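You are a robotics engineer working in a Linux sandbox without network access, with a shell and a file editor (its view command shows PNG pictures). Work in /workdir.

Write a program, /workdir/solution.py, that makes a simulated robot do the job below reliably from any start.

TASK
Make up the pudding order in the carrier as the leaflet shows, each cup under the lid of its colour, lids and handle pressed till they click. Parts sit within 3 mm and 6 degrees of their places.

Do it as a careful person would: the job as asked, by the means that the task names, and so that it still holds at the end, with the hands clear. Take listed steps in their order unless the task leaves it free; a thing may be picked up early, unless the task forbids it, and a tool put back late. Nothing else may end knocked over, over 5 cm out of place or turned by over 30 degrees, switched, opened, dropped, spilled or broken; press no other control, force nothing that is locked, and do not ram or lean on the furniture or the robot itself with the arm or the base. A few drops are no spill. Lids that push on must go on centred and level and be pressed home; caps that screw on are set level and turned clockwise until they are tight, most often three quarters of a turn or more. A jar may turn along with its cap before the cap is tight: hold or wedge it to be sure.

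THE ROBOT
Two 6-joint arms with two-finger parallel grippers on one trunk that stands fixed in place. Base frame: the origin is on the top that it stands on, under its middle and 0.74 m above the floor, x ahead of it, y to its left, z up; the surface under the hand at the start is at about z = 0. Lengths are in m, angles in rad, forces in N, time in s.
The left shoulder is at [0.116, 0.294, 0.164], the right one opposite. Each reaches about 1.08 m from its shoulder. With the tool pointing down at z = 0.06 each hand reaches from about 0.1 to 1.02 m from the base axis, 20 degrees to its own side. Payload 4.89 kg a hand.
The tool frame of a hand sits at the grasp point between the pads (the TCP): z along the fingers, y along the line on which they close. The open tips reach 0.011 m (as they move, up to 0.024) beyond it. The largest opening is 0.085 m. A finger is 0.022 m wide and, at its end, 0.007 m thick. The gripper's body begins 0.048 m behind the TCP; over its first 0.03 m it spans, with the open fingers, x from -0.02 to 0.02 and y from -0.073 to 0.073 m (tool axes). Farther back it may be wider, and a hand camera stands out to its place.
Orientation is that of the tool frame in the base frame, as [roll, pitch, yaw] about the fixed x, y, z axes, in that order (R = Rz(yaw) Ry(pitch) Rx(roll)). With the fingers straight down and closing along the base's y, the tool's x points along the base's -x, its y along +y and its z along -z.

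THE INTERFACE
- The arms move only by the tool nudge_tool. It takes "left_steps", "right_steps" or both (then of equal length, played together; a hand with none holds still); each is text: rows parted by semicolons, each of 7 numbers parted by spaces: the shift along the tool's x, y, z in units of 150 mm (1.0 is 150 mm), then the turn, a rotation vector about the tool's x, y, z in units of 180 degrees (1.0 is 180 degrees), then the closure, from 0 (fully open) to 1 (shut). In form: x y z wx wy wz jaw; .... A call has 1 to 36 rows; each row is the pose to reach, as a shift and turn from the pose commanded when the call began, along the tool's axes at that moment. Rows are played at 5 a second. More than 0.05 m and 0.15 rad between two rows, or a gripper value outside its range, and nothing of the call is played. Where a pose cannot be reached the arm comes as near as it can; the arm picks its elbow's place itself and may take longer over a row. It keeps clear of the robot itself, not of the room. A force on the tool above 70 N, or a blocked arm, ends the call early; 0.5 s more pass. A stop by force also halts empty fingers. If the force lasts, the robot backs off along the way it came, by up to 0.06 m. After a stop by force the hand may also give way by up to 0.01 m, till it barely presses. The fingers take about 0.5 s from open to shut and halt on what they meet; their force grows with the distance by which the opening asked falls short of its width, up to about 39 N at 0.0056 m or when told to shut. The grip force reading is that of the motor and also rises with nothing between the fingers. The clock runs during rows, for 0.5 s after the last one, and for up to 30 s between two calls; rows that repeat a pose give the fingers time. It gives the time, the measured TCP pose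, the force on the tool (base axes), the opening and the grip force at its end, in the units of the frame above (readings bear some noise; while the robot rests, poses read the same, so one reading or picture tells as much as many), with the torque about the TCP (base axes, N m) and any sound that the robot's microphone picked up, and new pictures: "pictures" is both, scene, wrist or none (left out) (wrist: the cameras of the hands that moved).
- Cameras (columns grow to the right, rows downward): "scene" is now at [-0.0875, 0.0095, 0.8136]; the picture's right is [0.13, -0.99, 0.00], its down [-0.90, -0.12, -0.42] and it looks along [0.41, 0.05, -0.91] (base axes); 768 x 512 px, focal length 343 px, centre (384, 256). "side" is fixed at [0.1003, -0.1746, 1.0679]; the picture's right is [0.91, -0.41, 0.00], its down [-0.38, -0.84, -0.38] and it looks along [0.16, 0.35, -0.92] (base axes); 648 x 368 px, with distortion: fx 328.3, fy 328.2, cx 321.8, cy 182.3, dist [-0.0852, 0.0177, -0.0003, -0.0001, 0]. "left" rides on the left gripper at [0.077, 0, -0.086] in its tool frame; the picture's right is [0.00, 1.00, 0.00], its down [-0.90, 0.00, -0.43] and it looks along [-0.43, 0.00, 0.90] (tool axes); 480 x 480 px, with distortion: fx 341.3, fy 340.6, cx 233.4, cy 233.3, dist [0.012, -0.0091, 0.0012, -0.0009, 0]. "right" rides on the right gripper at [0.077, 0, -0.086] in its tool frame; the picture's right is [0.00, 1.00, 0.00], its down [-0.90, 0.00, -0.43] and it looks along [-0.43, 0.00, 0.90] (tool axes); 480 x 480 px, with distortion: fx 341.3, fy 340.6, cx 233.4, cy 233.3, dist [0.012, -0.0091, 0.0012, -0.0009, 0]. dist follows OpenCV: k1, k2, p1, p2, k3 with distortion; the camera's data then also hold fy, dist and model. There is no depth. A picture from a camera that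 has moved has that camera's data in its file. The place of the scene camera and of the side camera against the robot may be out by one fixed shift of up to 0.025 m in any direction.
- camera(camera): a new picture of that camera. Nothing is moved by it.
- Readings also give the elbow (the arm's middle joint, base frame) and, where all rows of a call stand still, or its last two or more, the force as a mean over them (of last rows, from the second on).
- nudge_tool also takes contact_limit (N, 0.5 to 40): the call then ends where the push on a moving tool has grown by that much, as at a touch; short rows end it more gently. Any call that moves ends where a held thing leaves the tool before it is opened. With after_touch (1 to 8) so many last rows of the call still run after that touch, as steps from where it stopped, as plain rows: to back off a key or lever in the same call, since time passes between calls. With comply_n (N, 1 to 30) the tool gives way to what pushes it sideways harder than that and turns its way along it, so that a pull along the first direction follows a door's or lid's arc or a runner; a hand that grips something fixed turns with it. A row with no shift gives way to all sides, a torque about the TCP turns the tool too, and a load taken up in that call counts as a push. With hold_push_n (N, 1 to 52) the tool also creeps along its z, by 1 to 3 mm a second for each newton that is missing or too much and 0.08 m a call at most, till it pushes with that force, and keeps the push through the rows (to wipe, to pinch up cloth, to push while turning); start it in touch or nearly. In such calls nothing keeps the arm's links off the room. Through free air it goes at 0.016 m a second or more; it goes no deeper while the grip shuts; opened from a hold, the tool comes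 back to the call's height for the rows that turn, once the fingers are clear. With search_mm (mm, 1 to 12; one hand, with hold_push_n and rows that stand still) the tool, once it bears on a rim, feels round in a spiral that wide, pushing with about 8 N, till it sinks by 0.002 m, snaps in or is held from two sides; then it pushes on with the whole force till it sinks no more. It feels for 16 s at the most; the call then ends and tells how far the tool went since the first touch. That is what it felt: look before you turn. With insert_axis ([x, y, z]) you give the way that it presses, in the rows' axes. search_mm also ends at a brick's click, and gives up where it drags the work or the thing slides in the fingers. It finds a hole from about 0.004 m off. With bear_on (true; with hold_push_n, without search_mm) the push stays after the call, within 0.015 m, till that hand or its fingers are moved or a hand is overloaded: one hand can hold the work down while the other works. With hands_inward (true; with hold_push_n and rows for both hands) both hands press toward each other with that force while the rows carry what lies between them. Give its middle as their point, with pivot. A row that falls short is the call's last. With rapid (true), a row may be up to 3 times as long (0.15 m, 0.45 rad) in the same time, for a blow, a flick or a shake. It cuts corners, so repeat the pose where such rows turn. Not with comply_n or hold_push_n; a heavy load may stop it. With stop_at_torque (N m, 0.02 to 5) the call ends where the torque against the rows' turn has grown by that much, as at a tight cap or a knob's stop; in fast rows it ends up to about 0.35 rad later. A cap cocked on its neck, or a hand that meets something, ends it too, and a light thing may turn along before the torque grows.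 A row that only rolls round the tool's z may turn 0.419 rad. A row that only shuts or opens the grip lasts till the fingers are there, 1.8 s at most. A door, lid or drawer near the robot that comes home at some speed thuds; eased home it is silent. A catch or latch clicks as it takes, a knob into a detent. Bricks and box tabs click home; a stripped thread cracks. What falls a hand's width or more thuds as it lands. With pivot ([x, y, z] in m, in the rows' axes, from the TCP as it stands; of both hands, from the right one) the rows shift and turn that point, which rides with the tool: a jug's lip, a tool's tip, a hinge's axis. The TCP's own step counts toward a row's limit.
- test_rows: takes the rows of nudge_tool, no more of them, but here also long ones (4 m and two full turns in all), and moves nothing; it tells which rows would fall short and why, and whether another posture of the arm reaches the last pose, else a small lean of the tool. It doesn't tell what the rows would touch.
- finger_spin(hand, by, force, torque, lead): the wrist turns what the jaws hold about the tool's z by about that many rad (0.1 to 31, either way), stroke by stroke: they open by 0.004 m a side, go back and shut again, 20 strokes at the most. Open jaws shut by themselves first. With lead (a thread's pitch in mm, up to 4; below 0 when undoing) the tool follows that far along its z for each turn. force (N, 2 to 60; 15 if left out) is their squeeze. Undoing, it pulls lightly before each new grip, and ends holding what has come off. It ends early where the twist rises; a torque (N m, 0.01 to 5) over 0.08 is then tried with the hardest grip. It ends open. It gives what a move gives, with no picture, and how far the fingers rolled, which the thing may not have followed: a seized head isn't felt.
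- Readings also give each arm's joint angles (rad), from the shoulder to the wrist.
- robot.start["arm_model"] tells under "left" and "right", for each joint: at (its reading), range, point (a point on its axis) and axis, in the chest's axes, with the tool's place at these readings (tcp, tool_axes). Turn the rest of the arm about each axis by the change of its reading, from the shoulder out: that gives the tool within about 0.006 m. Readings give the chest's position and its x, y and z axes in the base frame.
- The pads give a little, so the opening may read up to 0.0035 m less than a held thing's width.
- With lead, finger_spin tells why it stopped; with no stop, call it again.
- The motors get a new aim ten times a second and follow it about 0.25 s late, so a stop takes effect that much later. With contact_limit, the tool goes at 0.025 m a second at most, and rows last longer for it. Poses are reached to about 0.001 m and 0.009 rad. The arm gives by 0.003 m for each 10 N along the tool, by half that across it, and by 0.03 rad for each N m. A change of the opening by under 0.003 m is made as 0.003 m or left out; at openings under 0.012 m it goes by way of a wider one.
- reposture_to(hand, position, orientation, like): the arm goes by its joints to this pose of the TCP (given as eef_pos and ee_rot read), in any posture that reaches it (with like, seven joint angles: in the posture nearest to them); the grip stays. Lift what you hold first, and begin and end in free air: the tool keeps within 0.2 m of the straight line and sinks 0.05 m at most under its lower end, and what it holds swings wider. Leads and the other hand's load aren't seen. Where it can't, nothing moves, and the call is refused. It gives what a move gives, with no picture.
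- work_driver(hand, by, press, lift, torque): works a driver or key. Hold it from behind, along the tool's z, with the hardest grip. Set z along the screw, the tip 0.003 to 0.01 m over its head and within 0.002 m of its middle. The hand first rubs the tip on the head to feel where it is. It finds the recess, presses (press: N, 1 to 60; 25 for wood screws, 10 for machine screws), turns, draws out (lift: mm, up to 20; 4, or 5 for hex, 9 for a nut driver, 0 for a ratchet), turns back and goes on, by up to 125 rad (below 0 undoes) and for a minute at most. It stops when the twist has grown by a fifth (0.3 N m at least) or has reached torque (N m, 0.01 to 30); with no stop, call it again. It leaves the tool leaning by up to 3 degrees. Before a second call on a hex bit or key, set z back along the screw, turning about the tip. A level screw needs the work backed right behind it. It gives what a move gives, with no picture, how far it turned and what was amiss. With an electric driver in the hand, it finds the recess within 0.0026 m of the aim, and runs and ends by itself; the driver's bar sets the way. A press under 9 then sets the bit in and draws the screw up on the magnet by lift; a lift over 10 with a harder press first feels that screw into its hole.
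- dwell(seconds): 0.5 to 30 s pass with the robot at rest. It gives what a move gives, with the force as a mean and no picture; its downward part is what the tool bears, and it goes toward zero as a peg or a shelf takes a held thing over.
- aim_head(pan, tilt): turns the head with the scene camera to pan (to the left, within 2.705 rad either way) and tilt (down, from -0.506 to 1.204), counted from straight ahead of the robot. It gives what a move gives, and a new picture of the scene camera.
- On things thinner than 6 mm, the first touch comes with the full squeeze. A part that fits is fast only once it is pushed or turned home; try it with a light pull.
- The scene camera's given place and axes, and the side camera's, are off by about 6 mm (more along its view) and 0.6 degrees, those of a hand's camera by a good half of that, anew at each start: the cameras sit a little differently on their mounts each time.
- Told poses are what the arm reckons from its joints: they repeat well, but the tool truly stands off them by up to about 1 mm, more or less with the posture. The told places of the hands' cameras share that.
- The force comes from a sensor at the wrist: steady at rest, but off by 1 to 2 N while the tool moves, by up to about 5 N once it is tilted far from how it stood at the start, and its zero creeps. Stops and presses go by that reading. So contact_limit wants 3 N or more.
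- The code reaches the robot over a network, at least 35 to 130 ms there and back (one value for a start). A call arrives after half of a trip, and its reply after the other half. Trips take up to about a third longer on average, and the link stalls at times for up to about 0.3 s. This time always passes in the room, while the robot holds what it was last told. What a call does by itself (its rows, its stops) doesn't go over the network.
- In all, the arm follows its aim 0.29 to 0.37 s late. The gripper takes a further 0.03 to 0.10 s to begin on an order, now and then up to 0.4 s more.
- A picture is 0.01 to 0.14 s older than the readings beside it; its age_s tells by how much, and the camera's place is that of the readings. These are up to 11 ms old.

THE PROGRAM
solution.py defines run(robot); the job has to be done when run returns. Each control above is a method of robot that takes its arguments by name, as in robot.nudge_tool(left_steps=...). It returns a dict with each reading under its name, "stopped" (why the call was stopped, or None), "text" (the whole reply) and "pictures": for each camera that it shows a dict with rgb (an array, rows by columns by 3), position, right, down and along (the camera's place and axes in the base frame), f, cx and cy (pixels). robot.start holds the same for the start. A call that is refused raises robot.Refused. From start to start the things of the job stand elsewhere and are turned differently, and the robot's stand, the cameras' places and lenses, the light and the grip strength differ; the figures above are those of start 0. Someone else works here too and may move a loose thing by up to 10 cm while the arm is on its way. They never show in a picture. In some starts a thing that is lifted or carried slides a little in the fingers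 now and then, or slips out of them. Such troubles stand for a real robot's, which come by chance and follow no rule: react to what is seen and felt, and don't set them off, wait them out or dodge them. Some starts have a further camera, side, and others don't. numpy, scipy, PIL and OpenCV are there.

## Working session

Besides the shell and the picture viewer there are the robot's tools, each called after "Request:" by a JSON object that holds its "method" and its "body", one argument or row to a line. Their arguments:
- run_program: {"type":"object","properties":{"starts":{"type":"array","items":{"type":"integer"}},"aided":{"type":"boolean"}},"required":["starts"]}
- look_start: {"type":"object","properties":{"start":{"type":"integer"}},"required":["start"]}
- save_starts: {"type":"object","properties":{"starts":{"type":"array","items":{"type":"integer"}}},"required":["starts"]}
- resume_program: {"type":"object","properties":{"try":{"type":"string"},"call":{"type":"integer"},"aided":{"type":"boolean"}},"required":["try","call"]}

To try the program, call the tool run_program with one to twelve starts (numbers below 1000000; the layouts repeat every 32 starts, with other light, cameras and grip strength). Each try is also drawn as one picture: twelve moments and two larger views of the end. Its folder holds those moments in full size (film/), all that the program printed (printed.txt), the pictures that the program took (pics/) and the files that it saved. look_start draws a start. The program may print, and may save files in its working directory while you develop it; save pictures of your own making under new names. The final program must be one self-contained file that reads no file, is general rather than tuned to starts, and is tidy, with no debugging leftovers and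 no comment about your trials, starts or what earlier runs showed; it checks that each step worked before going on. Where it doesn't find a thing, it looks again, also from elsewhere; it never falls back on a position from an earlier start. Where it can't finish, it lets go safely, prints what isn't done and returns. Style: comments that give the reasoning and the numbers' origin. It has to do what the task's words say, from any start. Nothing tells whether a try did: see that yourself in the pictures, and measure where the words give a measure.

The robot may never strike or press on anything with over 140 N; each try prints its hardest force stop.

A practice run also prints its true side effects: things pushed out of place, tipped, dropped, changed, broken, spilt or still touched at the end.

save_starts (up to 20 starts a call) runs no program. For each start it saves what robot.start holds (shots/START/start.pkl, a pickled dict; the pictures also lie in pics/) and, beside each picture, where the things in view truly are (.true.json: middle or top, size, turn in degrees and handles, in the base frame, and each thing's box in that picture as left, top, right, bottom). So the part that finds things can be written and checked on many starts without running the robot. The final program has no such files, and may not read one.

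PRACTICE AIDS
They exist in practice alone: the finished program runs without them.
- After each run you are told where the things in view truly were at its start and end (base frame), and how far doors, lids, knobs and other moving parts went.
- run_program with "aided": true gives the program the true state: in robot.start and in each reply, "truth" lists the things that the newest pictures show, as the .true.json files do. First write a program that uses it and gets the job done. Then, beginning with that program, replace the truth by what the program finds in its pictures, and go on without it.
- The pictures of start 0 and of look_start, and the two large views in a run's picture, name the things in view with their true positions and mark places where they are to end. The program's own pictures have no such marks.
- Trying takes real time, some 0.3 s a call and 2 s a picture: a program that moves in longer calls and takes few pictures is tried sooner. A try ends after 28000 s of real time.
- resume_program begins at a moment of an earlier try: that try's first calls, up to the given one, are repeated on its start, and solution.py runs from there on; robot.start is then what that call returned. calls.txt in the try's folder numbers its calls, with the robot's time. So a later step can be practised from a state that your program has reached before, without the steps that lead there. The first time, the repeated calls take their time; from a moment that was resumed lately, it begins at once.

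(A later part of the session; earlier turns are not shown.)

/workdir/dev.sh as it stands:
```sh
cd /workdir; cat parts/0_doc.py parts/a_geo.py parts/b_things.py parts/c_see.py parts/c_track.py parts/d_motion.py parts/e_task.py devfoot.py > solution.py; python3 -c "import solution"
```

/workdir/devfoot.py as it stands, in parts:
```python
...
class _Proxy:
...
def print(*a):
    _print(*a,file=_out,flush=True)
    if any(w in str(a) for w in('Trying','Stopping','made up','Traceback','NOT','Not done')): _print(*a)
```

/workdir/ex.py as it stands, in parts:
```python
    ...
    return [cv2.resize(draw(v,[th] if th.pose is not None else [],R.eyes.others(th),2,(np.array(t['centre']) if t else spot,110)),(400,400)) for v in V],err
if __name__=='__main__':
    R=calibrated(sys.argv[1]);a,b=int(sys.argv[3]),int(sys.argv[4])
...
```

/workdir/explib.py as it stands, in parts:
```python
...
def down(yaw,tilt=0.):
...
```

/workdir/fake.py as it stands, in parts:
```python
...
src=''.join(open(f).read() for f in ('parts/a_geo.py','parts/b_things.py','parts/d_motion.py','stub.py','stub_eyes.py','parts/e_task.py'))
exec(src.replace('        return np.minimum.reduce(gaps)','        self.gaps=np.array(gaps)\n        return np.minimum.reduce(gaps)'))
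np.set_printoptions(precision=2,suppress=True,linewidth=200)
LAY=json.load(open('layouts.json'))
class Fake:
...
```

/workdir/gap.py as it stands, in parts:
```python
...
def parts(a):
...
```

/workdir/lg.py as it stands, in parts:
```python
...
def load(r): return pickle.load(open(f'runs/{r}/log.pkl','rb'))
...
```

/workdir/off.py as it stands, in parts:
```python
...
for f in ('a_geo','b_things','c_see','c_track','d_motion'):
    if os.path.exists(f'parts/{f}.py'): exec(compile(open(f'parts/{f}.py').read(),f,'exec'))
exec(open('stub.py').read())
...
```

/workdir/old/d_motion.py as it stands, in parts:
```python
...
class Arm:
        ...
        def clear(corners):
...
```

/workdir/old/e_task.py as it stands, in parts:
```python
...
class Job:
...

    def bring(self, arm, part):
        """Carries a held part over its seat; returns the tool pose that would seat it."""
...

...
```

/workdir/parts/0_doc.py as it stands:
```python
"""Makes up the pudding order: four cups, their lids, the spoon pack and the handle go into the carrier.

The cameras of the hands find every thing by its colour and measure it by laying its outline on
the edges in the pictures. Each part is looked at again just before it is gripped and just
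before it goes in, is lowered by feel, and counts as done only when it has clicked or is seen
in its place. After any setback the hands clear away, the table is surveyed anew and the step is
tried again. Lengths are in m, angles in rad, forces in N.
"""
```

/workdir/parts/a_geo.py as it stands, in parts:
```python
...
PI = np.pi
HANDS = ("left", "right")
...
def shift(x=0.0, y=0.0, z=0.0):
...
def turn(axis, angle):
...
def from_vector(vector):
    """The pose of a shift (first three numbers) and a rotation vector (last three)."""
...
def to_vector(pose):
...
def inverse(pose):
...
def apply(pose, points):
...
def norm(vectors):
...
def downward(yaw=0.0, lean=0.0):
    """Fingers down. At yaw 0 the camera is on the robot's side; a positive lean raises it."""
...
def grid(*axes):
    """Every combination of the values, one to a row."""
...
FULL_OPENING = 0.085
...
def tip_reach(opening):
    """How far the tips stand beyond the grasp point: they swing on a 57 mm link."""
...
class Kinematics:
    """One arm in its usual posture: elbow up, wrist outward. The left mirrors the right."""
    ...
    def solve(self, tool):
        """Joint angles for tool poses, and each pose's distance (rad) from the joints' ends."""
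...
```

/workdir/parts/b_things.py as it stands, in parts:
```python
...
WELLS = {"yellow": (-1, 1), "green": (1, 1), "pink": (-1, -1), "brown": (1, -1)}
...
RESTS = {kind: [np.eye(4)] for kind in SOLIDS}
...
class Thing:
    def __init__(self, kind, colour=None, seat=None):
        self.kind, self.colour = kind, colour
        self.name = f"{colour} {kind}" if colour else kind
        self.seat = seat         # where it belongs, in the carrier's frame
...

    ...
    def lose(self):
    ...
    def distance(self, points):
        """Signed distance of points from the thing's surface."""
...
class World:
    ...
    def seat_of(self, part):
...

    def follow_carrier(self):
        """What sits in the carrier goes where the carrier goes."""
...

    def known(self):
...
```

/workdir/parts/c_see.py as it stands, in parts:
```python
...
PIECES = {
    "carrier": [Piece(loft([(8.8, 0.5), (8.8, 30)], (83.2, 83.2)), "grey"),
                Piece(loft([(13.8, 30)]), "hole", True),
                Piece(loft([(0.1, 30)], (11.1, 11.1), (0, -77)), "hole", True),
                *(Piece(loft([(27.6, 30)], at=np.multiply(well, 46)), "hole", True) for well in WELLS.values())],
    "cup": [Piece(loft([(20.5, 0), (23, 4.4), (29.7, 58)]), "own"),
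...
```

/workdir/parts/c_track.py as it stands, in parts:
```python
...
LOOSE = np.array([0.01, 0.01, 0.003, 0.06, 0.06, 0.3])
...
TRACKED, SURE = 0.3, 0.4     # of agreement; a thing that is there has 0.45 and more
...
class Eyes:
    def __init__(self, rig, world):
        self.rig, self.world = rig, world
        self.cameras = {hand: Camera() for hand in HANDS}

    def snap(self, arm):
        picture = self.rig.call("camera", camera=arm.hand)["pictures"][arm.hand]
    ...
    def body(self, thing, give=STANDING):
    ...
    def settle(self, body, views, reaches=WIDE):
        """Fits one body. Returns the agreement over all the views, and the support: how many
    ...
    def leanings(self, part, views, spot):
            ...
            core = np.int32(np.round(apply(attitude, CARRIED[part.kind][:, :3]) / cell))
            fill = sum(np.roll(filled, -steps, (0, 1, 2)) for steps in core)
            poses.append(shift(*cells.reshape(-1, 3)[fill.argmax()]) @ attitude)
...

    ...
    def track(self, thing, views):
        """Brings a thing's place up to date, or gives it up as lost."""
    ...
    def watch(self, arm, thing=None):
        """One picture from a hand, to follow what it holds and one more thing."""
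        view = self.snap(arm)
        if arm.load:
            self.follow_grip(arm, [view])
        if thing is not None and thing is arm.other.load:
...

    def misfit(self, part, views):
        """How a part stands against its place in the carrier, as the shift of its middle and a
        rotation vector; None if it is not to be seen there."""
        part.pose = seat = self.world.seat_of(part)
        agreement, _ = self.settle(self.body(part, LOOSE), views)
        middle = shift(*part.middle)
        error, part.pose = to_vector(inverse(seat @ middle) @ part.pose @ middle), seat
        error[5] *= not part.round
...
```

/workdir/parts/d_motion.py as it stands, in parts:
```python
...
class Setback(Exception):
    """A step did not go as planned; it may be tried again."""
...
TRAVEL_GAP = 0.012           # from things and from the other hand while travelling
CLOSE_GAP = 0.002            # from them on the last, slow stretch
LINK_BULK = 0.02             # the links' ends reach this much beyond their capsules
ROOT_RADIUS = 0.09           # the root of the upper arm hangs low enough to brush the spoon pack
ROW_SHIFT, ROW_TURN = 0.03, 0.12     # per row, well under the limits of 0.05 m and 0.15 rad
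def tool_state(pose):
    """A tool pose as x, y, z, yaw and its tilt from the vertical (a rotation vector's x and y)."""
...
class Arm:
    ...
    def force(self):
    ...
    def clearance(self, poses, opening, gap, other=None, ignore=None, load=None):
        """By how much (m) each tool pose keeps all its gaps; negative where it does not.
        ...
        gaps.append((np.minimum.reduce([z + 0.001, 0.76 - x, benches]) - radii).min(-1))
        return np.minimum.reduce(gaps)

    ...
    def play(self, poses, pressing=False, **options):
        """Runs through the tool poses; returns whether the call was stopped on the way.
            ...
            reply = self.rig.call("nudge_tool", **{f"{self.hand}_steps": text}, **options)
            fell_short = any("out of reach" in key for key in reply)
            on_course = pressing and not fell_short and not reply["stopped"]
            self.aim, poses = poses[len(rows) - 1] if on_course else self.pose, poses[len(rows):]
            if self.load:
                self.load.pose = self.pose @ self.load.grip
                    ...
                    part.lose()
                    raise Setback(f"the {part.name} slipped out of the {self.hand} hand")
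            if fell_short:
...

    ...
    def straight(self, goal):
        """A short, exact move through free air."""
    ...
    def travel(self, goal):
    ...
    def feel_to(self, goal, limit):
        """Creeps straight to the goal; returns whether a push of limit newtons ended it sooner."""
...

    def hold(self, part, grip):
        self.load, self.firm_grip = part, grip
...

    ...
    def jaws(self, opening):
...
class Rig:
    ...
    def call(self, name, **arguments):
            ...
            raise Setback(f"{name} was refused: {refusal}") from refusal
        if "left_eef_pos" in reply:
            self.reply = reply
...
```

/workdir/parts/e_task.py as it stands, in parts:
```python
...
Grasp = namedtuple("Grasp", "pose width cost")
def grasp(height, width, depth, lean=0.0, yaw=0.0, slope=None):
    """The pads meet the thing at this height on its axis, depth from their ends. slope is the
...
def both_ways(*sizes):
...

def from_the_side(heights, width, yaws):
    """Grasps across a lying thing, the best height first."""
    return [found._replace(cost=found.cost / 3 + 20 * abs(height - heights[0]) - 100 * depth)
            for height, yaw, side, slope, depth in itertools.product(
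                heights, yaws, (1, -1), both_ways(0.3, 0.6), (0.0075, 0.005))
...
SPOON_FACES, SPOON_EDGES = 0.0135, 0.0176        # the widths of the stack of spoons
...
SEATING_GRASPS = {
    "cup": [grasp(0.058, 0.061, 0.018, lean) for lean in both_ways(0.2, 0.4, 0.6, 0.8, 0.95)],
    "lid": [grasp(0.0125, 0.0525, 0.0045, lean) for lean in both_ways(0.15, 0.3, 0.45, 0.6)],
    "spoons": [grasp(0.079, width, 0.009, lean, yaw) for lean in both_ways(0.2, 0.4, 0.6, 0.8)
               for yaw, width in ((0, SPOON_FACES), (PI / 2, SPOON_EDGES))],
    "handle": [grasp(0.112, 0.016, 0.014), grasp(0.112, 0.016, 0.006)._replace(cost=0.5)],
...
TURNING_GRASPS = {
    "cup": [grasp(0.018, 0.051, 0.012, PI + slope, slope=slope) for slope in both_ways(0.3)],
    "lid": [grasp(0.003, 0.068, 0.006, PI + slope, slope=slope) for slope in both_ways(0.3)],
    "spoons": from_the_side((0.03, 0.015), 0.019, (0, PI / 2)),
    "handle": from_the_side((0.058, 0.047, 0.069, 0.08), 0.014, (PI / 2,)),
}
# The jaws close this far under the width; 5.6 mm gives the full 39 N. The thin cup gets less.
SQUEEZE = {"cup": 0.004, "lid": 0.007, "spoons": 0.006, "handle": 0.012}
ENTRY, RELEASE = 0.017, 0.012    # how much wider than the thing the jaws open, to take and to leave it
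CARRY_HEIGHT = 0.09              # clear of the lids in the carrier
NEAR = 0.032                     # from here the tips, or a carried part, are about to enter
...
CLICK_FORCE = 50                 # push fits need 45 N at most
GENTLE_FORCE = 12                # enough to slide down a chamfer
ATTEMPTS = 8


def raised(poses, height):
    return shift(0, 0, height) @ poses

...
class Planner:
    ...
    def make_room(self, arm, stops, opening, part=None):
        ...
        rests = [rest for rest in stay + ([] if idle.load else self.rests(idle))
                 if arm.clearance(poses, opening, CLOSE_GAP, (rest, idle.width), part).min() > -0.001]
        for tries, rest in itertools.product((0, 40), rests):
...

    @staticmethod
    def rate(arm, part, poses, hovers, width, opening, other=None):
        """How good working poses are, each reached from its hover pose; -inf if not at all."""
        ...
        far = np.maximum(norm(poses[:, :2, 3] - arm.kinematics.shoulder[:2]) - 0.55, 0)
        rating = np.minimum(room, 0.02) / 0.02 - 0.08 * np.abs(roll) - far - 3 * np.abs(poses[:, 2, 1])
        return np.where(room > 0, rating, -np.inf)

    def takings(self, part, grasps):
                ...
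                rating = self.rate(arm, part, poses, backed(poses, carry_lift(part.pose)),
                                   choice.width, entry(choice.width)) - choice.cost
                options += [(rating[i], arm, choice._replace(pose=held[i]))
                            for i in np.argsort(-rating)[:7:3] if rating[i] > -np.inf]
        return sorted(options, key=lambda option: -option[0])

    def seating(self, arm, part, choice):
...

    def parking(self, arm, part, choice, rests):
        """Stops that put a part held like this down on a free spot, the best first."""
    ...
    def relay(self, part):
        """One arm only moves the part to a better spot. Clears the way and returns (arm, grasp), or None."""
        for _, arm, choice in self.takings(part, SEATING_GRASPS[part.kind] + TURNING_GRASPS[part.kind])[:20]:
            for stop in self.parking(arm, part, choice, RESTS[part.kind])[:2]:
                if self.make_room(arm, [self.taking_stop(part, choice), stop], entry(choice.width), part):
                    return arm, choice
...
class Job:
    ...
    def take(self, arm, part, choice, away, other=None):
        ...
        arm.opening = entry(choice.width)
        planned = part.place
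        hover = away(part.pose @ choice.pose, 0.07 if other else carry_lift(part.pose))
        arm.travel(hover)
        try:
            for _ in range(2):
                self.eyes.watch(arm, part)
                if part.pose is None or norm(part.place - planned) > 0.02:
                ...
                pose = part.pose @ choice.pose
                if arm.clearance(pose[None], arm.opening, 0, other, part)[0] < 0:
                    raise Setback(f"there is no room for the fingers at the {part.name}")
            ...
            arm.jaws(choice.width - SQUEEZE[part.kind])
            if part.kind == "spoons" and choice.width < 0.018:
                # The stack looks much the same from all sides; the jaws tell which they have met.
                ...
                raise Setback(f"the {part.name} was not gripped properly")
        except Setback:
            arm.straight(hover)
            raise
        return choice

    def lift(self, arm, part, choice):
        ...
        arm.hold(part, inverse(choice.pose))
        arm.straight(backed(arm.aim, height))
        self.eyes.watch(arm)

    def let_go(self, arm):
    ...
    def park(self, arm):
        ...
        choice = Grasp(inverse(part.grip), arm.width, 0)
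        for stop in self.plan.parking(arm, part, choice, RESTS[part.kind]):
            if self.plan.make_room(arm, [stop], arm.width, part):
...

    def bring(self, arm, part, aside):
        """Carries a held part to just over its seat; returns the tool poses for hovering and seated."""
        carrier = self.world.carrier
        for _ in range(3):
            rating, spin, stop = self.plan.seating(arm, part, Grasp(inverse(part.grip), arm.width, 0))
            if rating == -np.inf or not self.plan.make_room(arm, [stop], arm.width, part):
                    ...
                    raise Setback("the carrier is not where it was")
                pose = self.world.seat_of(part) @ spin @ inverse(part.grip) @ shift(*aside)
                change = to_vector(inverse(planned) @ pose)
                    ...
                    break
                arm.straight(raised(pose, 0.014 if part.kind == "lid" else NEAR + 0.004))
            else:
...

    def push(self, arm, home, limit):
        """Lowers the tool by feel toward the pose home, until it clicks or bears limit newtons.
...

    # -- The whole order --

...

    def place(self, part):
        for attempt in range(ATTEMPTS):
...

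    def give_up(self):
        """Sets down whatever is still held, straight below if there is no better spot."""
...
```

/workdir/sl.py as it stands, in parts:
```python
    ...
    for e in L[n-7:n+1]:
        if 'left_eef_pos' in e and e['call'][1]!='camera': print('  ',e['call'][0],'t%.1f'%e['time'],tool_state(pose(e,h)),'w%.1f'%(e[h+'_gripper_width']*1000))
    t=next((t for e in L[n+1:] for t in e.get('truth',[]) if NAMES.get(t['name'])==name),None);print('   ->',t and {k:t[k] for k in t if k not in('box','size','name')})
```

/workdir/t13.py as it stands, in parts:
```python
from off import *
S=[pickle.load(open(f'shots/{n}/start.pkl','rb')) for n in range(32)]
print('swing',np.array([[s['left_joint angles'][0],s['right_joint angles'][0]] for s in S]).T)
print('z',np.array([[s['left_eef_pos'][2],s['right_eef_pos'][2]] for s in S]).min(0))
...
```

View /workdir/v/m.png

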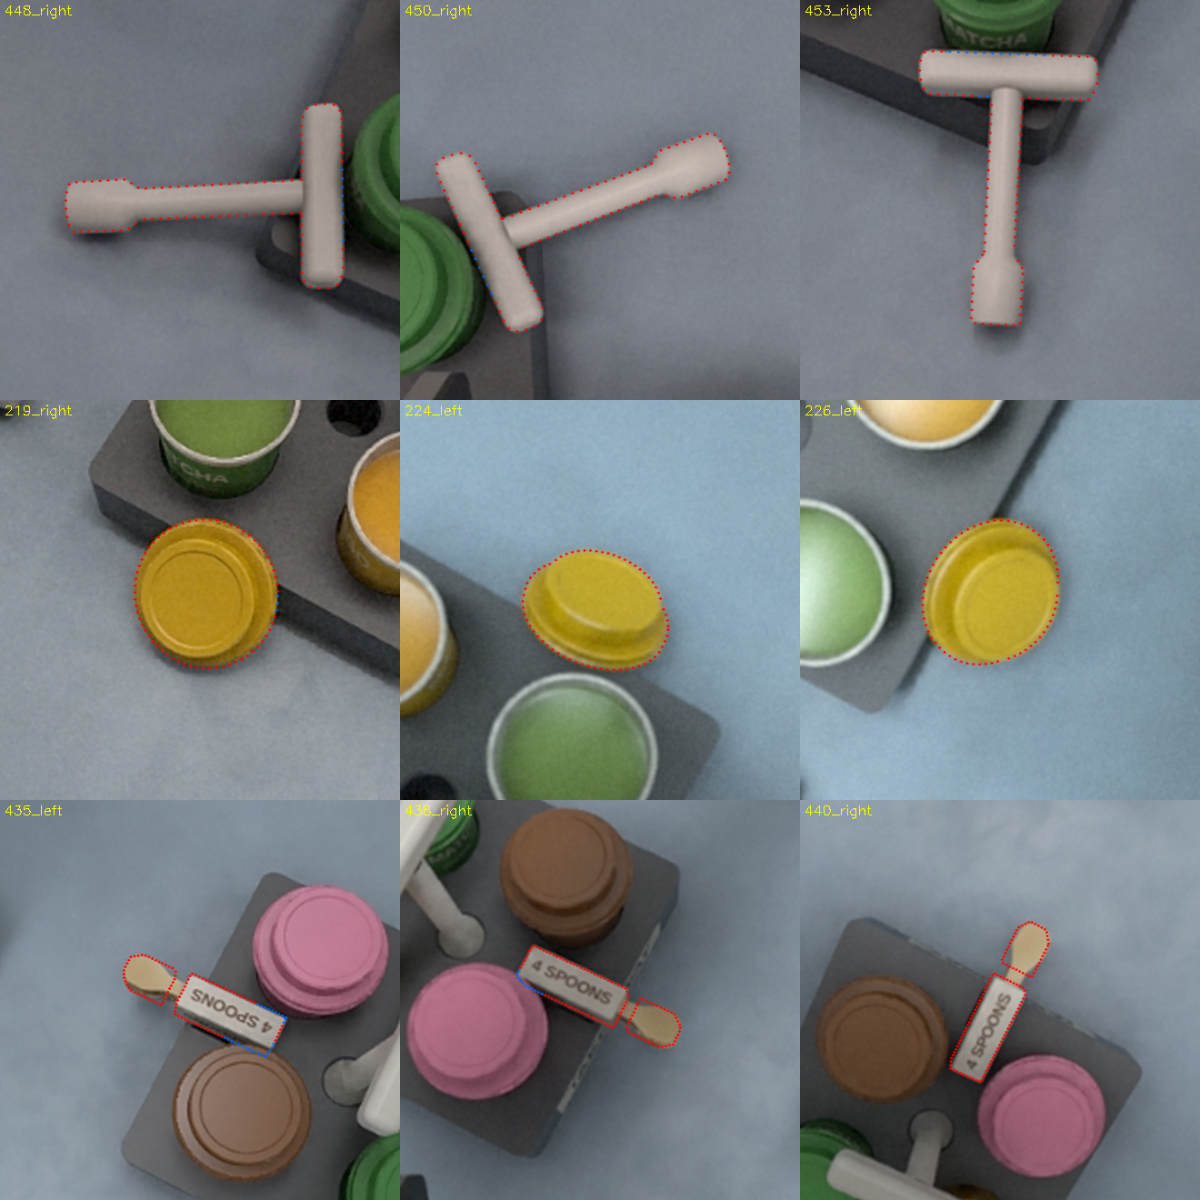

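```bash
cd /workdir && python3 - <<'E'
def sub(s,a,b,n=1):
    assert s.count(a)==n,(s.count(a),a)
    return s.replace(a,b)
p='parts/c_track.py';s=open(p).read()
s=sub(s,'''            fill = sum(np.roll(filled, -steps, (0, 1, 2)) for steps in core)''','''            fill = sum(np.roll(filled, -point, (0, 1, 2)) for point in core)''')
s=sub(s,'''        """One picture from a hand, to follow what it holds and one more thing."""
        view = self.snap(arm)
        if arm.load:
''','''        """One picture from a hand, to follow what it holds and one more thing. The spoons and the
        handle are too slim to be measured from the holding hand alone."""
        view = self.snap(arm)
        if arm.load and arm.load.colour:
''')
open(p,'w').write(s)

p='parts/d_motion.py';s=open(p).read()
s=sub(s,'''CLOSE_GAP = 0.002            # from them on the last, slow stretch
''','''CLOSE_GAP = 0.002            # from them on the last, slow stretch
SLACK = 0.002                # how far a closer look may eat into the gaps of a plan
''')
s=sub(s,'''            fell_short = any("out of reach" in key for key in reply)
            on_course = pressing and not fell_short and not reply["stopped"]
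            self.aim, poses = poses[len(rows) - 1] if on_course else self.pose, poses[len(rows):]
''','''            goal, poses = poses[len(rows) - 1], poses[len(rows):]
            miss = to_vector(inverse(goal) @ self.pose)
            fell_short = (any("out of reach" in key for key in reply)
                          and (norm(miss[:3]) > 0.003 or norm(miss[3:]) > 0.03))
            self.aim = goal if pressing and not fell_short and not reply["stopped"] else self.pose
''')
s=sub(s,'''    def hold(self, part, grip):''','''    def feel_round(self, force):
        """Spirals over what the load stands on until it sinks, pressing straight down."""
        self.play([self.aim] * 2, hold_push_n=force, search_mm=8, insert_axis=(-self.aim[2, :3]).tolist())

    def hold(self, part, grip):''')
s=sub(s,'''raise Setback(f"the {part.name} slipped out of the {self.hand} hand")''','''raise Setback(f"the {part.name} slipped out of the {self.hand} hand")''')
open(p,'w').write(s)

p='parts/b_things.py';s=open(p).read()
s=sub(s,'''self.name = f"{colour} {kind}" if colour else kind''','''self.name = f"{colour} {kind}" if colour else kind''')
open(p,'w').write(s)

p='parts/e_task.py';s=open(p).read()
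s=sub(s,'''def from_the_side(heights, width, yaws):
    """Grasps across a lying thing, the best height first."""
    return [found._replace(cost=found.cost / 3 + 20 * abs(height - heights[0]) - 100 * depth)
''','''def from_the_side(heights, width, yaws, frame=np.eye(4)):
    """Grasps across a lying rod along the frame's z axis, the best height first."""
    return [Grasp(frame @ found.pose, width, found.cost / 3 + 20 * abs(height - heights[0]) - 100 * depth)
''')
s=sub(s,'''    "handle": from_the_side((0.058, 0.047, 0.069, 0.08), 0.014, (PI / 2,)),
}
''','''    "handle": from_the_side((0.058, 0.047, 0.069, 0.08), 0.014, np.arange(4) * PI / 4),
}
# Any hold will do to move a part out of a tight spot: the ends of the spoon pack, the foot of
# the handle or either half of its bar, a lid by the edge of its flange.
SHIFTING_GRASPS = {
    "cup": [],
    "lid": [grasp(0.003, 0.068, 0.004, slope) for slope in both_ways(0.3, 0.6)],
    "spoons": (from_the_side((0.045, 0.006), 0.019, (0, PI / 2)) + from_the_side((0.075,), SPOON_FACES, (0,))
               + from_the_side((0.075,), SPOON_EDGES, (PI / 2,))),
    "handle": (from_the_side((0.014, 0.006), 0.023, np.arange(4) * PI / 4)
               + from_the_side((0.027, 0.035), 0.016, (0, PI / 2), shift(0, 0, 0.112) @ turn("y", PI / 2))),
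}
''')
s=sub(s,'''GENTLE_FORCE = 12                # enough to slide down a chamfer
''','''GENTLE_FORCE = 12                # enough to slide down a chamfer
CLICKING = ("lid", "handle")
# A part that stops less than this above its place has entered it. The carrier's holes are 26 mm
# deep; the slim parts get more of that, as they may have slid down in the grip unseen.
ENTERED = {"cup": 0.01, "lid": 0.005, "spoons": 0.016, "handle": 0.02}
''')
s=sub(s,'''        self.rig, self.world = rig, world

    def rests(''','''        self.rig, self.world = rig, world
        self.failures = np.empty((0, 4, 4))      # tool poses at which a grasp went wrong

    def rests(''')
s=sub(s,"(rest, idle.width), part).min() > -0.001]","(rest, idle.width), part).min() > -SLACK]")
s=sub(s,'''        rating = np.minimum(room, 0.02) / 0.02 - 0.08 * np.abs(roll) - far - 3 * np.abs(poses[:, 2, 1])
        return np.where(room > 0, rating, -np.inf)
''','''        rating = np.interp(room, (-SLACK, 0.004, 0.02), (-2, 0.2, 1)) - 0.08 * np.abs(roll) - far - 3 * np.abs(poses[:, 2, 1])
        return np.where(room > (0 if part.grip is None else -SLACK), rating, -np.inf)
''')
s=sub(s,'''                                   choice.width, entry(choice.width)) - choice.cost
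''','''                                   choice.width, entry(choice.width)) - choice.cost
                # Within about 10 mm and 25 degrees of a failure counts against it; two rule it out.
                apart = np.linalg.norm((poses[:, None] - self.failures) * (1, 1, 1, 60), axis=(2, 3))
                rating -= np.array([0, 1, np.inf])[np.minimum(np.sum(apart < 0.6, 1), 2)]
''')
a=s.index('    def parking(');b=s.index('    @staticmethod\n    def taking_stop')
s=s[:a]+'''    def parking(self, arm, part, choice):
        """Stops that put a part held like this down on a free spot, the best first: in one of its
        ways of resting or, failing that, as it hangs from an upright hand."""
        places = grid(np.arange(0.16, 0.5, 0.04), np.arange(-0.4, 0.41, 0.04), [0.0])
        free = [thing.distance(places) for thing in self.world.known() if thing is not part]
        free += [norm(places[:, :2] - each.kinematics.shoulder[:2]) - 0.2 for each in self.rig.arms]
        if self.world.carrier.pose is None:
            free.append(norm(places - self.world.carrier.last_place) - 0.22)     # it may be 0.1 m from there
        free = np.min(free, 0)
        liking = np.where(free > 0.045, 5 * np.minimum(free, 0.1) - norm(places - part.place), -np.inf)
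        best = [index for index in np.argsort(-liking)[:24:2] if liking[index] > -np.inf]
        rests = [min(rest @ part.spins, key=lambda pose: (pose @ choice.pose)[2, 2]) for rest in RESTS[part.kind]]
        hanging = downward() @ inverse(choice.pose)
        lowest = min(apply(hanging, piece.points)[:, 2].min() for piece in PIECES[part.kind])
        rests.append(raised(hanging, max(-lowest, tip_reach(choice.width) + 0.003)))
        stops = []
        for rest in rests if best else []:
            centred = shift(*-apply(rest, part.middle[None])[0, :2]) @ rest
            poses = shift(*places[best].T)[:, None] @ turn("z", np.arange(12) * PI / 6) @ centred @ choice.pose
            poses = poses.reshape(-1, 4, 4)
            hovers = raised(poses, CARRY_HEIGHT)
            rating = self.rate(arm, part, poses, hovers, choice.width, choice.width + RELEASE) + np.repeat(liking[best], 12)
            stops += [(hovers[i], poses[i], (part.kind, inverse(choice.pose)))
                      for i in np.argsort(-rating)[:9:3] if rating[i] > -np.inf]
        return stops

'''+s[b:]
s=sub(s,'''        for _, arm, choice in self.takings(part, SEATING_GRASPS[part.kind] + TURNING_GRASPS[part.kind])[:20]:
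            for stop in self.parking(arm, part, choice, RESTS[part.kind])[:2]:
''','''        grasps = SEATING_GRASPS[part.kind] + TURNING_GRASPS[part.kind] + SHIFTING_GRASPS[part.kind]
        for _, arm, choice in self.takings(part, grasps)[:20]:
            for stop in self.parking(arm, part, choice)[:2]:
''')
s=sub(s,'''        planned = part.place
        hover = away(part.pose @ choice.pose, 0.07 if other else carry_lift(part.pose))
''','''        planned, pose = part.place, part.pose @ choice.pose
        hover = away(pose, 0.07 if other else carry_lift(part.pose))
''')
s=sub(s,"if arm.clearance(pose[None], arm.opening, 0, other, part)[0] < 0:","if arm.clearance(pose[None], arm.opening, CLOSE_GAP, other, part)[0] < -SLACK:")
s=sub(s,'''            if part.kind == "spoons" and choice.width < 0.018:''','''            if choice.width in (SPOON_FACES, SPOON_EDGES):''')
s=sub(s,'''        except Setback:
            arm.straight(hover)
            raise
''','''        except Setback:
            self.plan.failures = np.append(self.plan.failures, [pose], 0)
            arm.straight(hover)
            raise
''')
s=sub(s,'''        arm.straight(backed(arm.aim, height))
        self.eyes.watch(arm)
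''','''        arm.straight(backed(arm.aim, height))
''')
s=sub(s,"self.plan.parking(arm, part, choice, RESTS[part.kind]):","self.plan.parking(arm, part, choice):")
s=sub(s,"        for _ in range(2):\n            if plan := self.plan.direct(part):","        for _ in range(3):\n            if plan := self.plan.direct(part):")
s=sub(s,"def bring(self, arm, part, aside):","def bring(self, arm, part):")
s=sub(s,"spin @ inverse(part.grip) @ shift(*aside)","spin @ inverse(part.grip)")
s=sub(s,'0.014 if part.kind == "lid" else NEAR + 0.004))','0.014 if part.kind == "lid" else NEAR + ENTERED[part.kind]))')
a=s.index('    def push(');b=s.index('    # -- The whole order --')
s=s[:a]+'''    def push(self, arm, part, home):
        """Lowers the tool by feel to the height home. Once the part has entered, it is pushed until
        it clicks or, if it has no catch, just until it stands. Returns whether it has entered."""
        free, limit = arm.force[2], CLICK_FORCE if part.kind in CLICKING else 3
        self.rig.heard.clear()
        for _ in range(40):
            above, bearing = arm.pose[2, 3] - home, arm.force[2] - free
            entered = self.clicked() or above < ENTERED[part.kind]
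            if self.clicked() or above < -0.008 or bearing > (limit if entered else GENTLE_FORCE):
                break
            if bearing < 2 and above > 0.005:
                arm.feel_to(raised(arm.aim, home + 0.001 - arm.aim[2, 3]), 4)
            # The arm gives 3 mm to 10 N, so each step adds 6 N at most.
            arm.play([raised(arm.aim, -0.002)] * 3, pressing=True)
        arm.play([raised(arm.aim, arm.pose[2, 3] - arm.aim[2, 3])] * 2)
        return entered

    def clicked(self):
        return any("snap" in sound or "click" in sound for sound in self.rig.heard)

    def press(self, arm, part):
        """Presses a part home with the shut fingertips, which cannot slide as a grip can."""
        hover, top = arm.aim, self.world.seat_of(part) @ shift(*2 * part.middle)
        home = shift(*top[:3, 3]) @ downward(tool_state(hover)[3]) @ shift(0, 0, -tip_reach(0))
        try:
            arm.jaws(0)
            arm.straight(raised(home, 0.012))
            self.push(arm, part, home[2, 3])
        finally:
            arm.straight(hover)
            arm.jaws(FULL_OPENING)

    def seat(self, arm, part):
        for attempt in range(3):
            hover, pose = self.bring(arm, part)
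            try:
                entered = self.push(arm, part, pose[2, 3])
                if not entered and not self.clicked() and (attempt or not part.colour):
                    arm.feel_round(GENTLE_FORCE)
                    entered = self.clicked() or self.push(arm, part, pose[2, 3])
                if entered:
                    self.let_go(arm)
                    part.pose = self.world.seat_of(part)
                    break
            finally:
                arm.straight(raised(arm.aim, hover[2, 3] - arm.aim[2, 3]))
        else:
            raise Setback(f"the {part.name} does not go in")
        clicks = part.kind in CLICKING
        if clicks and not self.clicked():
            self.press(arm, part)
        part.seated = True
        view = self.eyes.watch(arm, self.world.carrier)
        if clicks and self.clicked():
            return
        # One picture only shows gross faults; the last inspection is the exact one.
        error = None if clicks or part.pose is None else self.eyes.misfit(part, [view])
        if error is None or norm(error[:3]) > 0.008 or norm(error[3:]) > 0.2:
            part.lose()
            raise Setback(f"the {part.name} does not sit in its place")
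        if part.kind == "cup":
            # It has 1.5 mm of play in its well, and its lid has to meet it where it stands.
            for each in (part, self.world.lids[part.colour]):
                each.seat = each.seat @ shift(*np.clip(error[:2], -0.0015, 0.0015))

'''+s[b:]
a=s.index('    def place(');b=s.index('    def give_up(')
s=s[:a]+'''    def persist(self, step, thing):
        """Does a step with a thing. After a setback the hands clear away, everything is looked
        at anew, and the step is tried again."""
        for attempt in range(ATTEMPTS):
            try:
                if attempt:
                    self.stand_clear()
                    self.take_stock(self.survey((attempt + 1) // 2))
                for needed in (self.world.carrier, thing):
                    if needed.pose is None:
                        raise Setback(f"the {needed.name} is lost from sight")
                return step(thing)
            except Setback as setback:
                print(f"Trying again: {setback}.")
        raise Setback(f"no more tries are left for the {thing.name}")

    def place(self, part):
        # After a setback it may turn out to stand in its place after all.
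        if part.kind not in CLICKING and self.is_home(part, self.eyes.offset(part)):
            part.seated = True
        else:
            self.seat(self.pick(part), part)

    @staticmethod
    def is_home(part, error):
        """The task's 3 mm and 6 degrees, and a third more for the error of measuring."""
        return error is not None and norm(error[:3]) < 0.004 and norm(error[3:]) < 0.14

    def inspect(self, carrier):
        """Looks at the order from three sides. Spoons that are out of their place count as lost.
        What has clicked is fast, and pulling it off again would do more harm than good."""
        views = self.look_round(carrier.place + (0, 0, 0.04), 3, self.rig.arms)
        if len(views) < 2 or self.eyes.track(carrier, views) < TRACKED:
            raise Setback("the carrier could not be inspected")
        # The cups are hidden by now, but each lid is fast on its cup and shows where that stands.
        for part in self.world.parts[len(WELLS):]:
            if not self.is_home(part, self.eyes.misfit(part, views)):
                print(f"The {part.name} does not seem to sit right.")
                if part.kind not in CLICKING:
                    part.lose()

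    def do(self):
        """The leaflet's steps in their order: the four cups, the lids, the spoons, the handle."""
        self.get_bearings()
        for _ in range(2):
            for part in self.world.parts:
                if not part.seated:
                    self.persist(self.place, part)
            self.persist(self.inspect, self.world.carrier)
            if all(part.seated for part in self.world.parts):
                break
        self.stand_clear()

'''+s[b:]
s=s.replace("self.is_home(part, self.eyes.offset(part))","self.is_home(self.world.offset(part))").replace("def is_home(part, error)","def is_home(error)").replace("self.is_home(part, self.eyes.misfit","self.is_home(self.eyes.misfit")
open(p,'w').write(s)

p='parts/b_things.py';s=open(p).read()
s=sub(s,'''    def follow_carrier(self):''','''    def offset(self, part):
        """How a part stands against its place: the shift of its middle and a rotation vector."""
        middle = shift(*part.middle)
        errors = to_vector(inverse(self.seat_of(part) @ middle) @ part.pose @ part.spins @ middle)
        error = errors[norm(errors[:, 3:]).argmin()]
        error[5] *= not part.round
        return error

    def follow_carrier(self):''')
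open(p,'w').write(s)
p='parts/c_track.py';s=open(p).read()
a=s.index('    def misfit(')
s=s[:a]+'''    def misfit(self, part, views):
        """The offset of a part from its place in the carrier; None if it is not to be seen there."""
        part.pose = seat = self.world.seat_of(part)
        agreement, _ = self.settle(self.body(part, LOOSE), views)
        error, part.pose = self.world.offset(part), seat
        return error if agreement > TRACKED else None
'''
open(p,'w').write(s)
E
sh dev.sh; cat stub_eyes.py; cat fall.sh
```

```text
class Eyes:
    def __init__(s,rig,world): s.rig=rig;s.world=world;s.by={t.name:t for t in world.things};s.seen={}
    def snap(s,camera):
        r=s.rig.call('camera',camera=camera);return [t for t in r['truth'] if t['name'] in NAMES]
    def update(s,ts):
        for t in ts:
            th=s.by[NAMES[t['name']]];T=true_pose(t);c=np.array(t['centre'])
            arm=[a for a in s.rig.arms if a.load is th]
            if arm:
                d=c-th.place;dt=t['tilt']-np.degrees(slant(th.pose))
                if norm(d)>.002 or abs(dt)>2: print('      held',th.name,'off',np.round(arm[0].pose[:3,:3].T@d*1000,1),'tilt',t['tilt'],round(dt),'w',arm[0].width,'<<<<< SLID')
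                if norm(d)>.002: th.pose=shift(*d)@th.pose;th.grip=inverse(arm[0].pose)@th.pose
            elif th.seated:
                d=to_vector(inverse(s.world.seat_of(th))@T)[:3]
                if norm(d)>.003 or t['tilt']>3: print('      BADSEAT',th.name,np.round(d*1000,1),t['tilt'])
            else:
                if th.pose is not None and norm(th.place-c)>.004: print('      MOVED',th.name,th.place,c,'tilt',t['tilt'],'time',s.rig.reply['time'])
                if th.pose is None and th.last_place is not None:
                    print('      FOUND',th.name,'from',th.last_place,'at',c,'tilt',t['tilt'])
                    if t['tilt']>3 and not(th.kind=='handle' and abs(t['tilt']-92)<3 and c[2]<.014): raise SystemError('odd pose')
                if th.round and th.pose is not None: T=shift(*T[:3,3])@turn('z',heading(th.pose))
                th.pose=T
        s.world.follow_carrier()
    def search(s,views): [s.update(v) for v in views]
    def calibrate(s,views): pass
    def examine(s,thing,views): s.search(views)
    def glimpse(s,thing,views): return None
    def watch(s,arm,*things):
        v=s.snap(arm.hand);s.update(v)
        for th in things:
            if th.name not in [NAMES[t['name']] for t in v] and not s.rig.robot.start.get('fake'): print('      UNSEEN',th.name); th.grip is None and not th.seated and th.lose()
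cd /workdir; export OMP_NUM_THREADS=1; (timeout 570 python3 fake.py $(seq 0 15) > /tmp/f1.txt 2>&1 &  timeout 570 python3 fake.py $(seq 16 31) > /tmp/f2.txt 2>&1; wait); cat /tmp/f1.txt /tmp/f2.txt | awk '/START/{s=$2;next} /cpu/{if($2>20)print s,$0;next} {print s,$0}' | uniq
```

```bash
cd /workdir && cat > sab.py <<'E'

# ---- development saboteur ----
SAB=dict(drop=dict(cup=.2,lid=.35,spoons=.7,handle=.7),bias=.7,carrier=.06,flip=.0)
_rng=None;_plan={}
_g=_Proxy.__getattr__
def _getattr(s,name):
    f=_g(s,name)
    if name!='nudge_tool': return f
    def g(**kw):
        key=next(k for k in kw if k.endswith('_steps'));arm=s.job.rig.arms[HANDS.index(key[:-6])];rows=[r.split() for r in kw[key].split(';')]
        if arm.load and len(kw)==1 and len(rows)>7 and _plan.get('drop') is not None:
            _plan['drop']-=len(rows)
            if _plan['drop']<0:
                k=min(max(len(rows)+_plan['drop'],5),28);_plan['drop']=None;c=float(rows[0][6]);op=f'{max(c-.3,0):.4f}'
                rows=rows[:k]+[rows[min(k+j,len(rows)-1)][:6]+[op] for j in range(3)];rows+=[rows[-1][:6]+[f'{c:.5f}']]*4
                kw[key]=';'.join(' '.join(r) for r in rows);print('SAB drop',arm.load.name,'call',s.n+1)
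        return f(**kw)
    return g
_Proxy.__getattr__=_getattr
_place=Job.place;_done=set()
def _place2(self,part):
    global _rng
    if _rng is None: _rng=np.random.default_rng(int(self.rig.robot.start['pictures']['scene']['rgb'].sum()))
    _plan.clear()
    if part.name not in _done:
        _done.add(part.name)
        if _rng.random()<SAB['drop'][part.kind]: _plan['drop']=int(_rng.uniform(3,70 if part.kind=='handle' else 32))
        if not part.colour and _rng.random()<SAB['bias']: _plan['bias']=_rng.uniform(.004,.007)*np.array([_rng.choice((-1,1)),_rng.uniform(-.5,.5),0])
        if _rng.random()<SAB['carrier']: _plan['carrier']=1
        if _rng.random()<SAB['flip']*(part.kind!='handle'): _plan['flip']=1
    _place(self,part)
Job.place=_place2
_seat=Job.seat
def _seat2(self,arm,part):
    if _plan.pop('flip',0):
        _plan['drop']=None
        for sp in ((.3,0),(.3,-.2*arm.kinematics.side),(.4,-.3*arm.kinematics.side),(.3,.2),(.3,-.3)):
            free=min(t.distance(np.array([[*sp,0]]))[0] for t in self.world.known() if t is not part)
            for yaw in _rng.permutation(12)*PI/6:
                goal=shift(*sp,.13)@downward(yaw,{'lid':1.75}.get(part.kind,1.2))
                if free>.06 and self.plan.make_room(arm,[(goal,goal,(part.kind,part.grip))],arm.width,part):
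                    arm.travel(goal);print('SAB flip',part.name,'call',self.rig.robot.n);o=arm.opening;arm.jaws(arm.width+.02);arm.jaws(o)
    if 'bias' in _plan: b=_plan.pop('bias');part.grip=shift(*b)@part.grip;print('SAB bias',part.name,b)
    if _plan.pop('carrier',0):
        c=self.world.carrier;a=_rng.uniform(0,7);c.pose=shift(.07*np.cos(a),.07*np.sin(a))@c.pose@turn('z',.2);self.world.follow_carrier();print('SAB carrier')
    _seat(self,arm,part)
Job.seat=_seat2
E
cat > devs.sh <<'E'
cd /workdir; cat parts/0_doc.py parts/a_geo.py parts/b_things.py parts/c_see.py parts/c_track.py parts/d_motion.py parts/e_task.py devfoot.py sab.py > solution.py; python3 -c "import solution"
E
sed -i "s/('Trying','Stopping','made up','Traceback','NOT','Not done')/('Stopping','made up','Traceback','NOT','Not done','seem')/" devfoot.py
sh devs.sh; cat > fake2.py <<'E'
# kinematic stand-in for the robot: checks planning without the simulator
import glob,pickle,json,sys,time,numpy as np
src=''.join(open(f'parts/{f}.py').read() for f in ('a_geo','b_things','c_see','c_track','d_motion','e_task'))+open('stub.py').read()
exec(src.replace('        return np.minimum.reduce(gaps)','        self.gaps=np.array(gaps)\n        return np.minimum.reduce(gaps)'))
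np.set_printoptions(precision=3,suppress=True,linewidth=200)
LAY=json.load(open('layouts.json'))
class Fake:
    class Refused(Exception): pass
    def __init__(s,n):
        s.start=pickle.load(open(f'shots/{n}/start.pkl','rb'));s.st=dict(s.start);s.n=n;s.rows=0
        s.k={h:Kinematics(s.start,h) for h in HANDS}
    def nudge_tool(s,**k):
        for h in HANDS:
            if h+'_steps' in k:
                R=np.array([[float(x) for x in r.split()] for r in k[h+'_steps'].split(';')]);assert len(R)<=36;s.rows+=len(R)+5
                T=shift(*s.st[h+'_eef_pos']);T[:3,:3]=Rotation.from_euler('xyz',s.st[h+'_ee_rot']).as_matrix();P=T
                for r in R:
                    N=T@from_vector(np.r_[r[:3]*.15,r[3:6]*PI]);v=to_vector(inverse(P)@N);assert norm(v[:3])<.05 and norm(v[3:])<.15,v;P=N
                s.st[h+'_eef_pos']=P[:3,3];s.st[h+'_ee_rot']=Rotation.from_matrix(P[:3,:3]).as_euler('xyz')
                s.st[h+'_joint angles']=np.insert(s.k[h].solve(P)[0],2,0)
                o=.085*(1-R[-1,6]);old=s.st.get(h+'o',1)
                if abs(o-old)>1e-4: s.st[h+'_gripper_width']=o+(SQUEEZE[s.part.kind] if o<old and len(R)==3 and abs(R[:,:6]).max()<1e-4 else 0)
                s.st[h+'o']=o
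        return dict(s.st)
LOG=[]
def print(*a): LOG.append(' '.join(map(str,a)))
def push(self,arm,part,home): arm.straight(raised(arm.aim,home-arm.aim[2,3]));self.rig.heard.append('snap');return True
Job.push=push
Eyes.snap=lambda s,arm:None
Eyes.watch=lambda s,arm,thing=None:None
Eyes.misfit=lambda s,part,views:np.zeros(6)
Eyes.search=Eyes.review=lambda s,views:None
_lose=Thing.lose
def lose(s): s.was=s.pose;_lose(s)
Thing.lose=lose
def examine(s,th,views,spot):
    p=th.was;c=apply(p,th.middle[None])[0]
    r=min((turn('z',a)@r@sp for r in RESTS[th.kind] for sp in th.spins[:24] for a in np.arange(36)*PI/18),key=lambda r:np.linalg.norm(r[:3,:3]-p[:3,:3]))
    th.pose=shift(*(c-apply(r,th.middle[None])[0])[:2])@r
Eyes.examine=examine
_lift=Job.lift
def lift(self,arm,part,choice):
    self.rig.robot.part=part;st=tool_state(part.pose@choice.pose)
    if norm(st[4:])>.35: print('LEAN',part.name,arm.hand,'%.1f'%norm(st[4:]))
    _lift(self,arm,part,choice)
Job.lift=lift
_park=Job.park
def park(self,arm): print('PARK',arm.load.name);_park(self,arm)
Job.park=park
def setup(n):
    j=Job(Fake(n));by={t.name:t for t in j.world.things}
    for t in LAY[str(n)]:
        if t['name'] in NAMES: by[NAMES[t['name']]].pose=true_pose(t)
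    for a in j.rig.arms: a.opening=FULL_OPENING
    j.stand_clear();return j,by
if __name__=='__main__':
  for n in map(int,sys.argv[1:]):
    t=time.time();j,by=setup(n);LOG.clear()
    for part in j.world.parts:
        try: j.place(part)
        except Setback as e: print('FAIL',e);part.seated=True;j.world.follow_carrier();j.stand_clear()
    sys.stdout.write(f'{n} cpu {time.time()-t:.0f} {LOG}\n');sys.stdout.flush()
E
cat > fall.sh <<'E'
cd /workdir; export OMP_NUM_THREADS=1; (timeout 570 python3 fake2.py $(seq 0 15) > /tmp/f1.txt 2>&1 &  timeout 570 python3 fake2.py $(seq 16 31) > /tmp/f2.txt 2>&1; wait); cat /tmp/f1.txt /tmp/f2.txt
E
sh fall.sh
```

```text
0 cpu 9 ['LEAN spoons left 0.4']
1 cpu 9 ['LEAN brown cup left 0.4', 'LEAN spoons left 0.8']
2 cpu 10 []
3 cpu 10 []
4 cpu 9 []
5 cpu 33 []
6 cpu 10 []
7 cpu 9 []
8 cpu 9 []
9 cpu 32 []
10 cpu 9 []
11 cpu 9 []
12 cpu 9 []
13 cpu 10 []
14 cpu 11 []
15 cpu 8 ['LEAN yellow cup right 0.4', 'LEAN green lid right 0.5']
16 cpu 9 []
17 cpu 9 []
18 cpu 9 []
Traceback (most recent call last):
  File "/workdir/fake2.py", line 60, in <module>
    try: j.place(part)
         ~~~~~~~^^^^^^
  File "<string>", line 1776, in place
  File "<string>", line 1639, in pick
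  File "<string>", line 1411, in direct
  File "<string>", line 1353, in takings
ValueError: matmul: Input operand 0 does not have enough dimensions (has 0, gufunc core with signature (n?,k),(k,m?)->(n?,m?) requires 1)
```

```bash
cd /workdir && sed -i 's/        try: j.place(part)/        try: part.pose is None or j.place(part)/' fake2.py && OMP_NUM_THREADS=1 python3 fake2.py $(seq 19 31)
```

```text
19 cpu 7 []
20 cpu 8 []
21 cpu 9 []
22 cpu 8 ['LEAN handle right 0.6']
23 cpu 8 []
24 cpu 8 []
25 cpu 8 []
26 cpu 8 []
27 cpu 9 []
28 cpu 9 []
29 cpu 9 []
30 cpu 9 []
31 cpu 8 []
```

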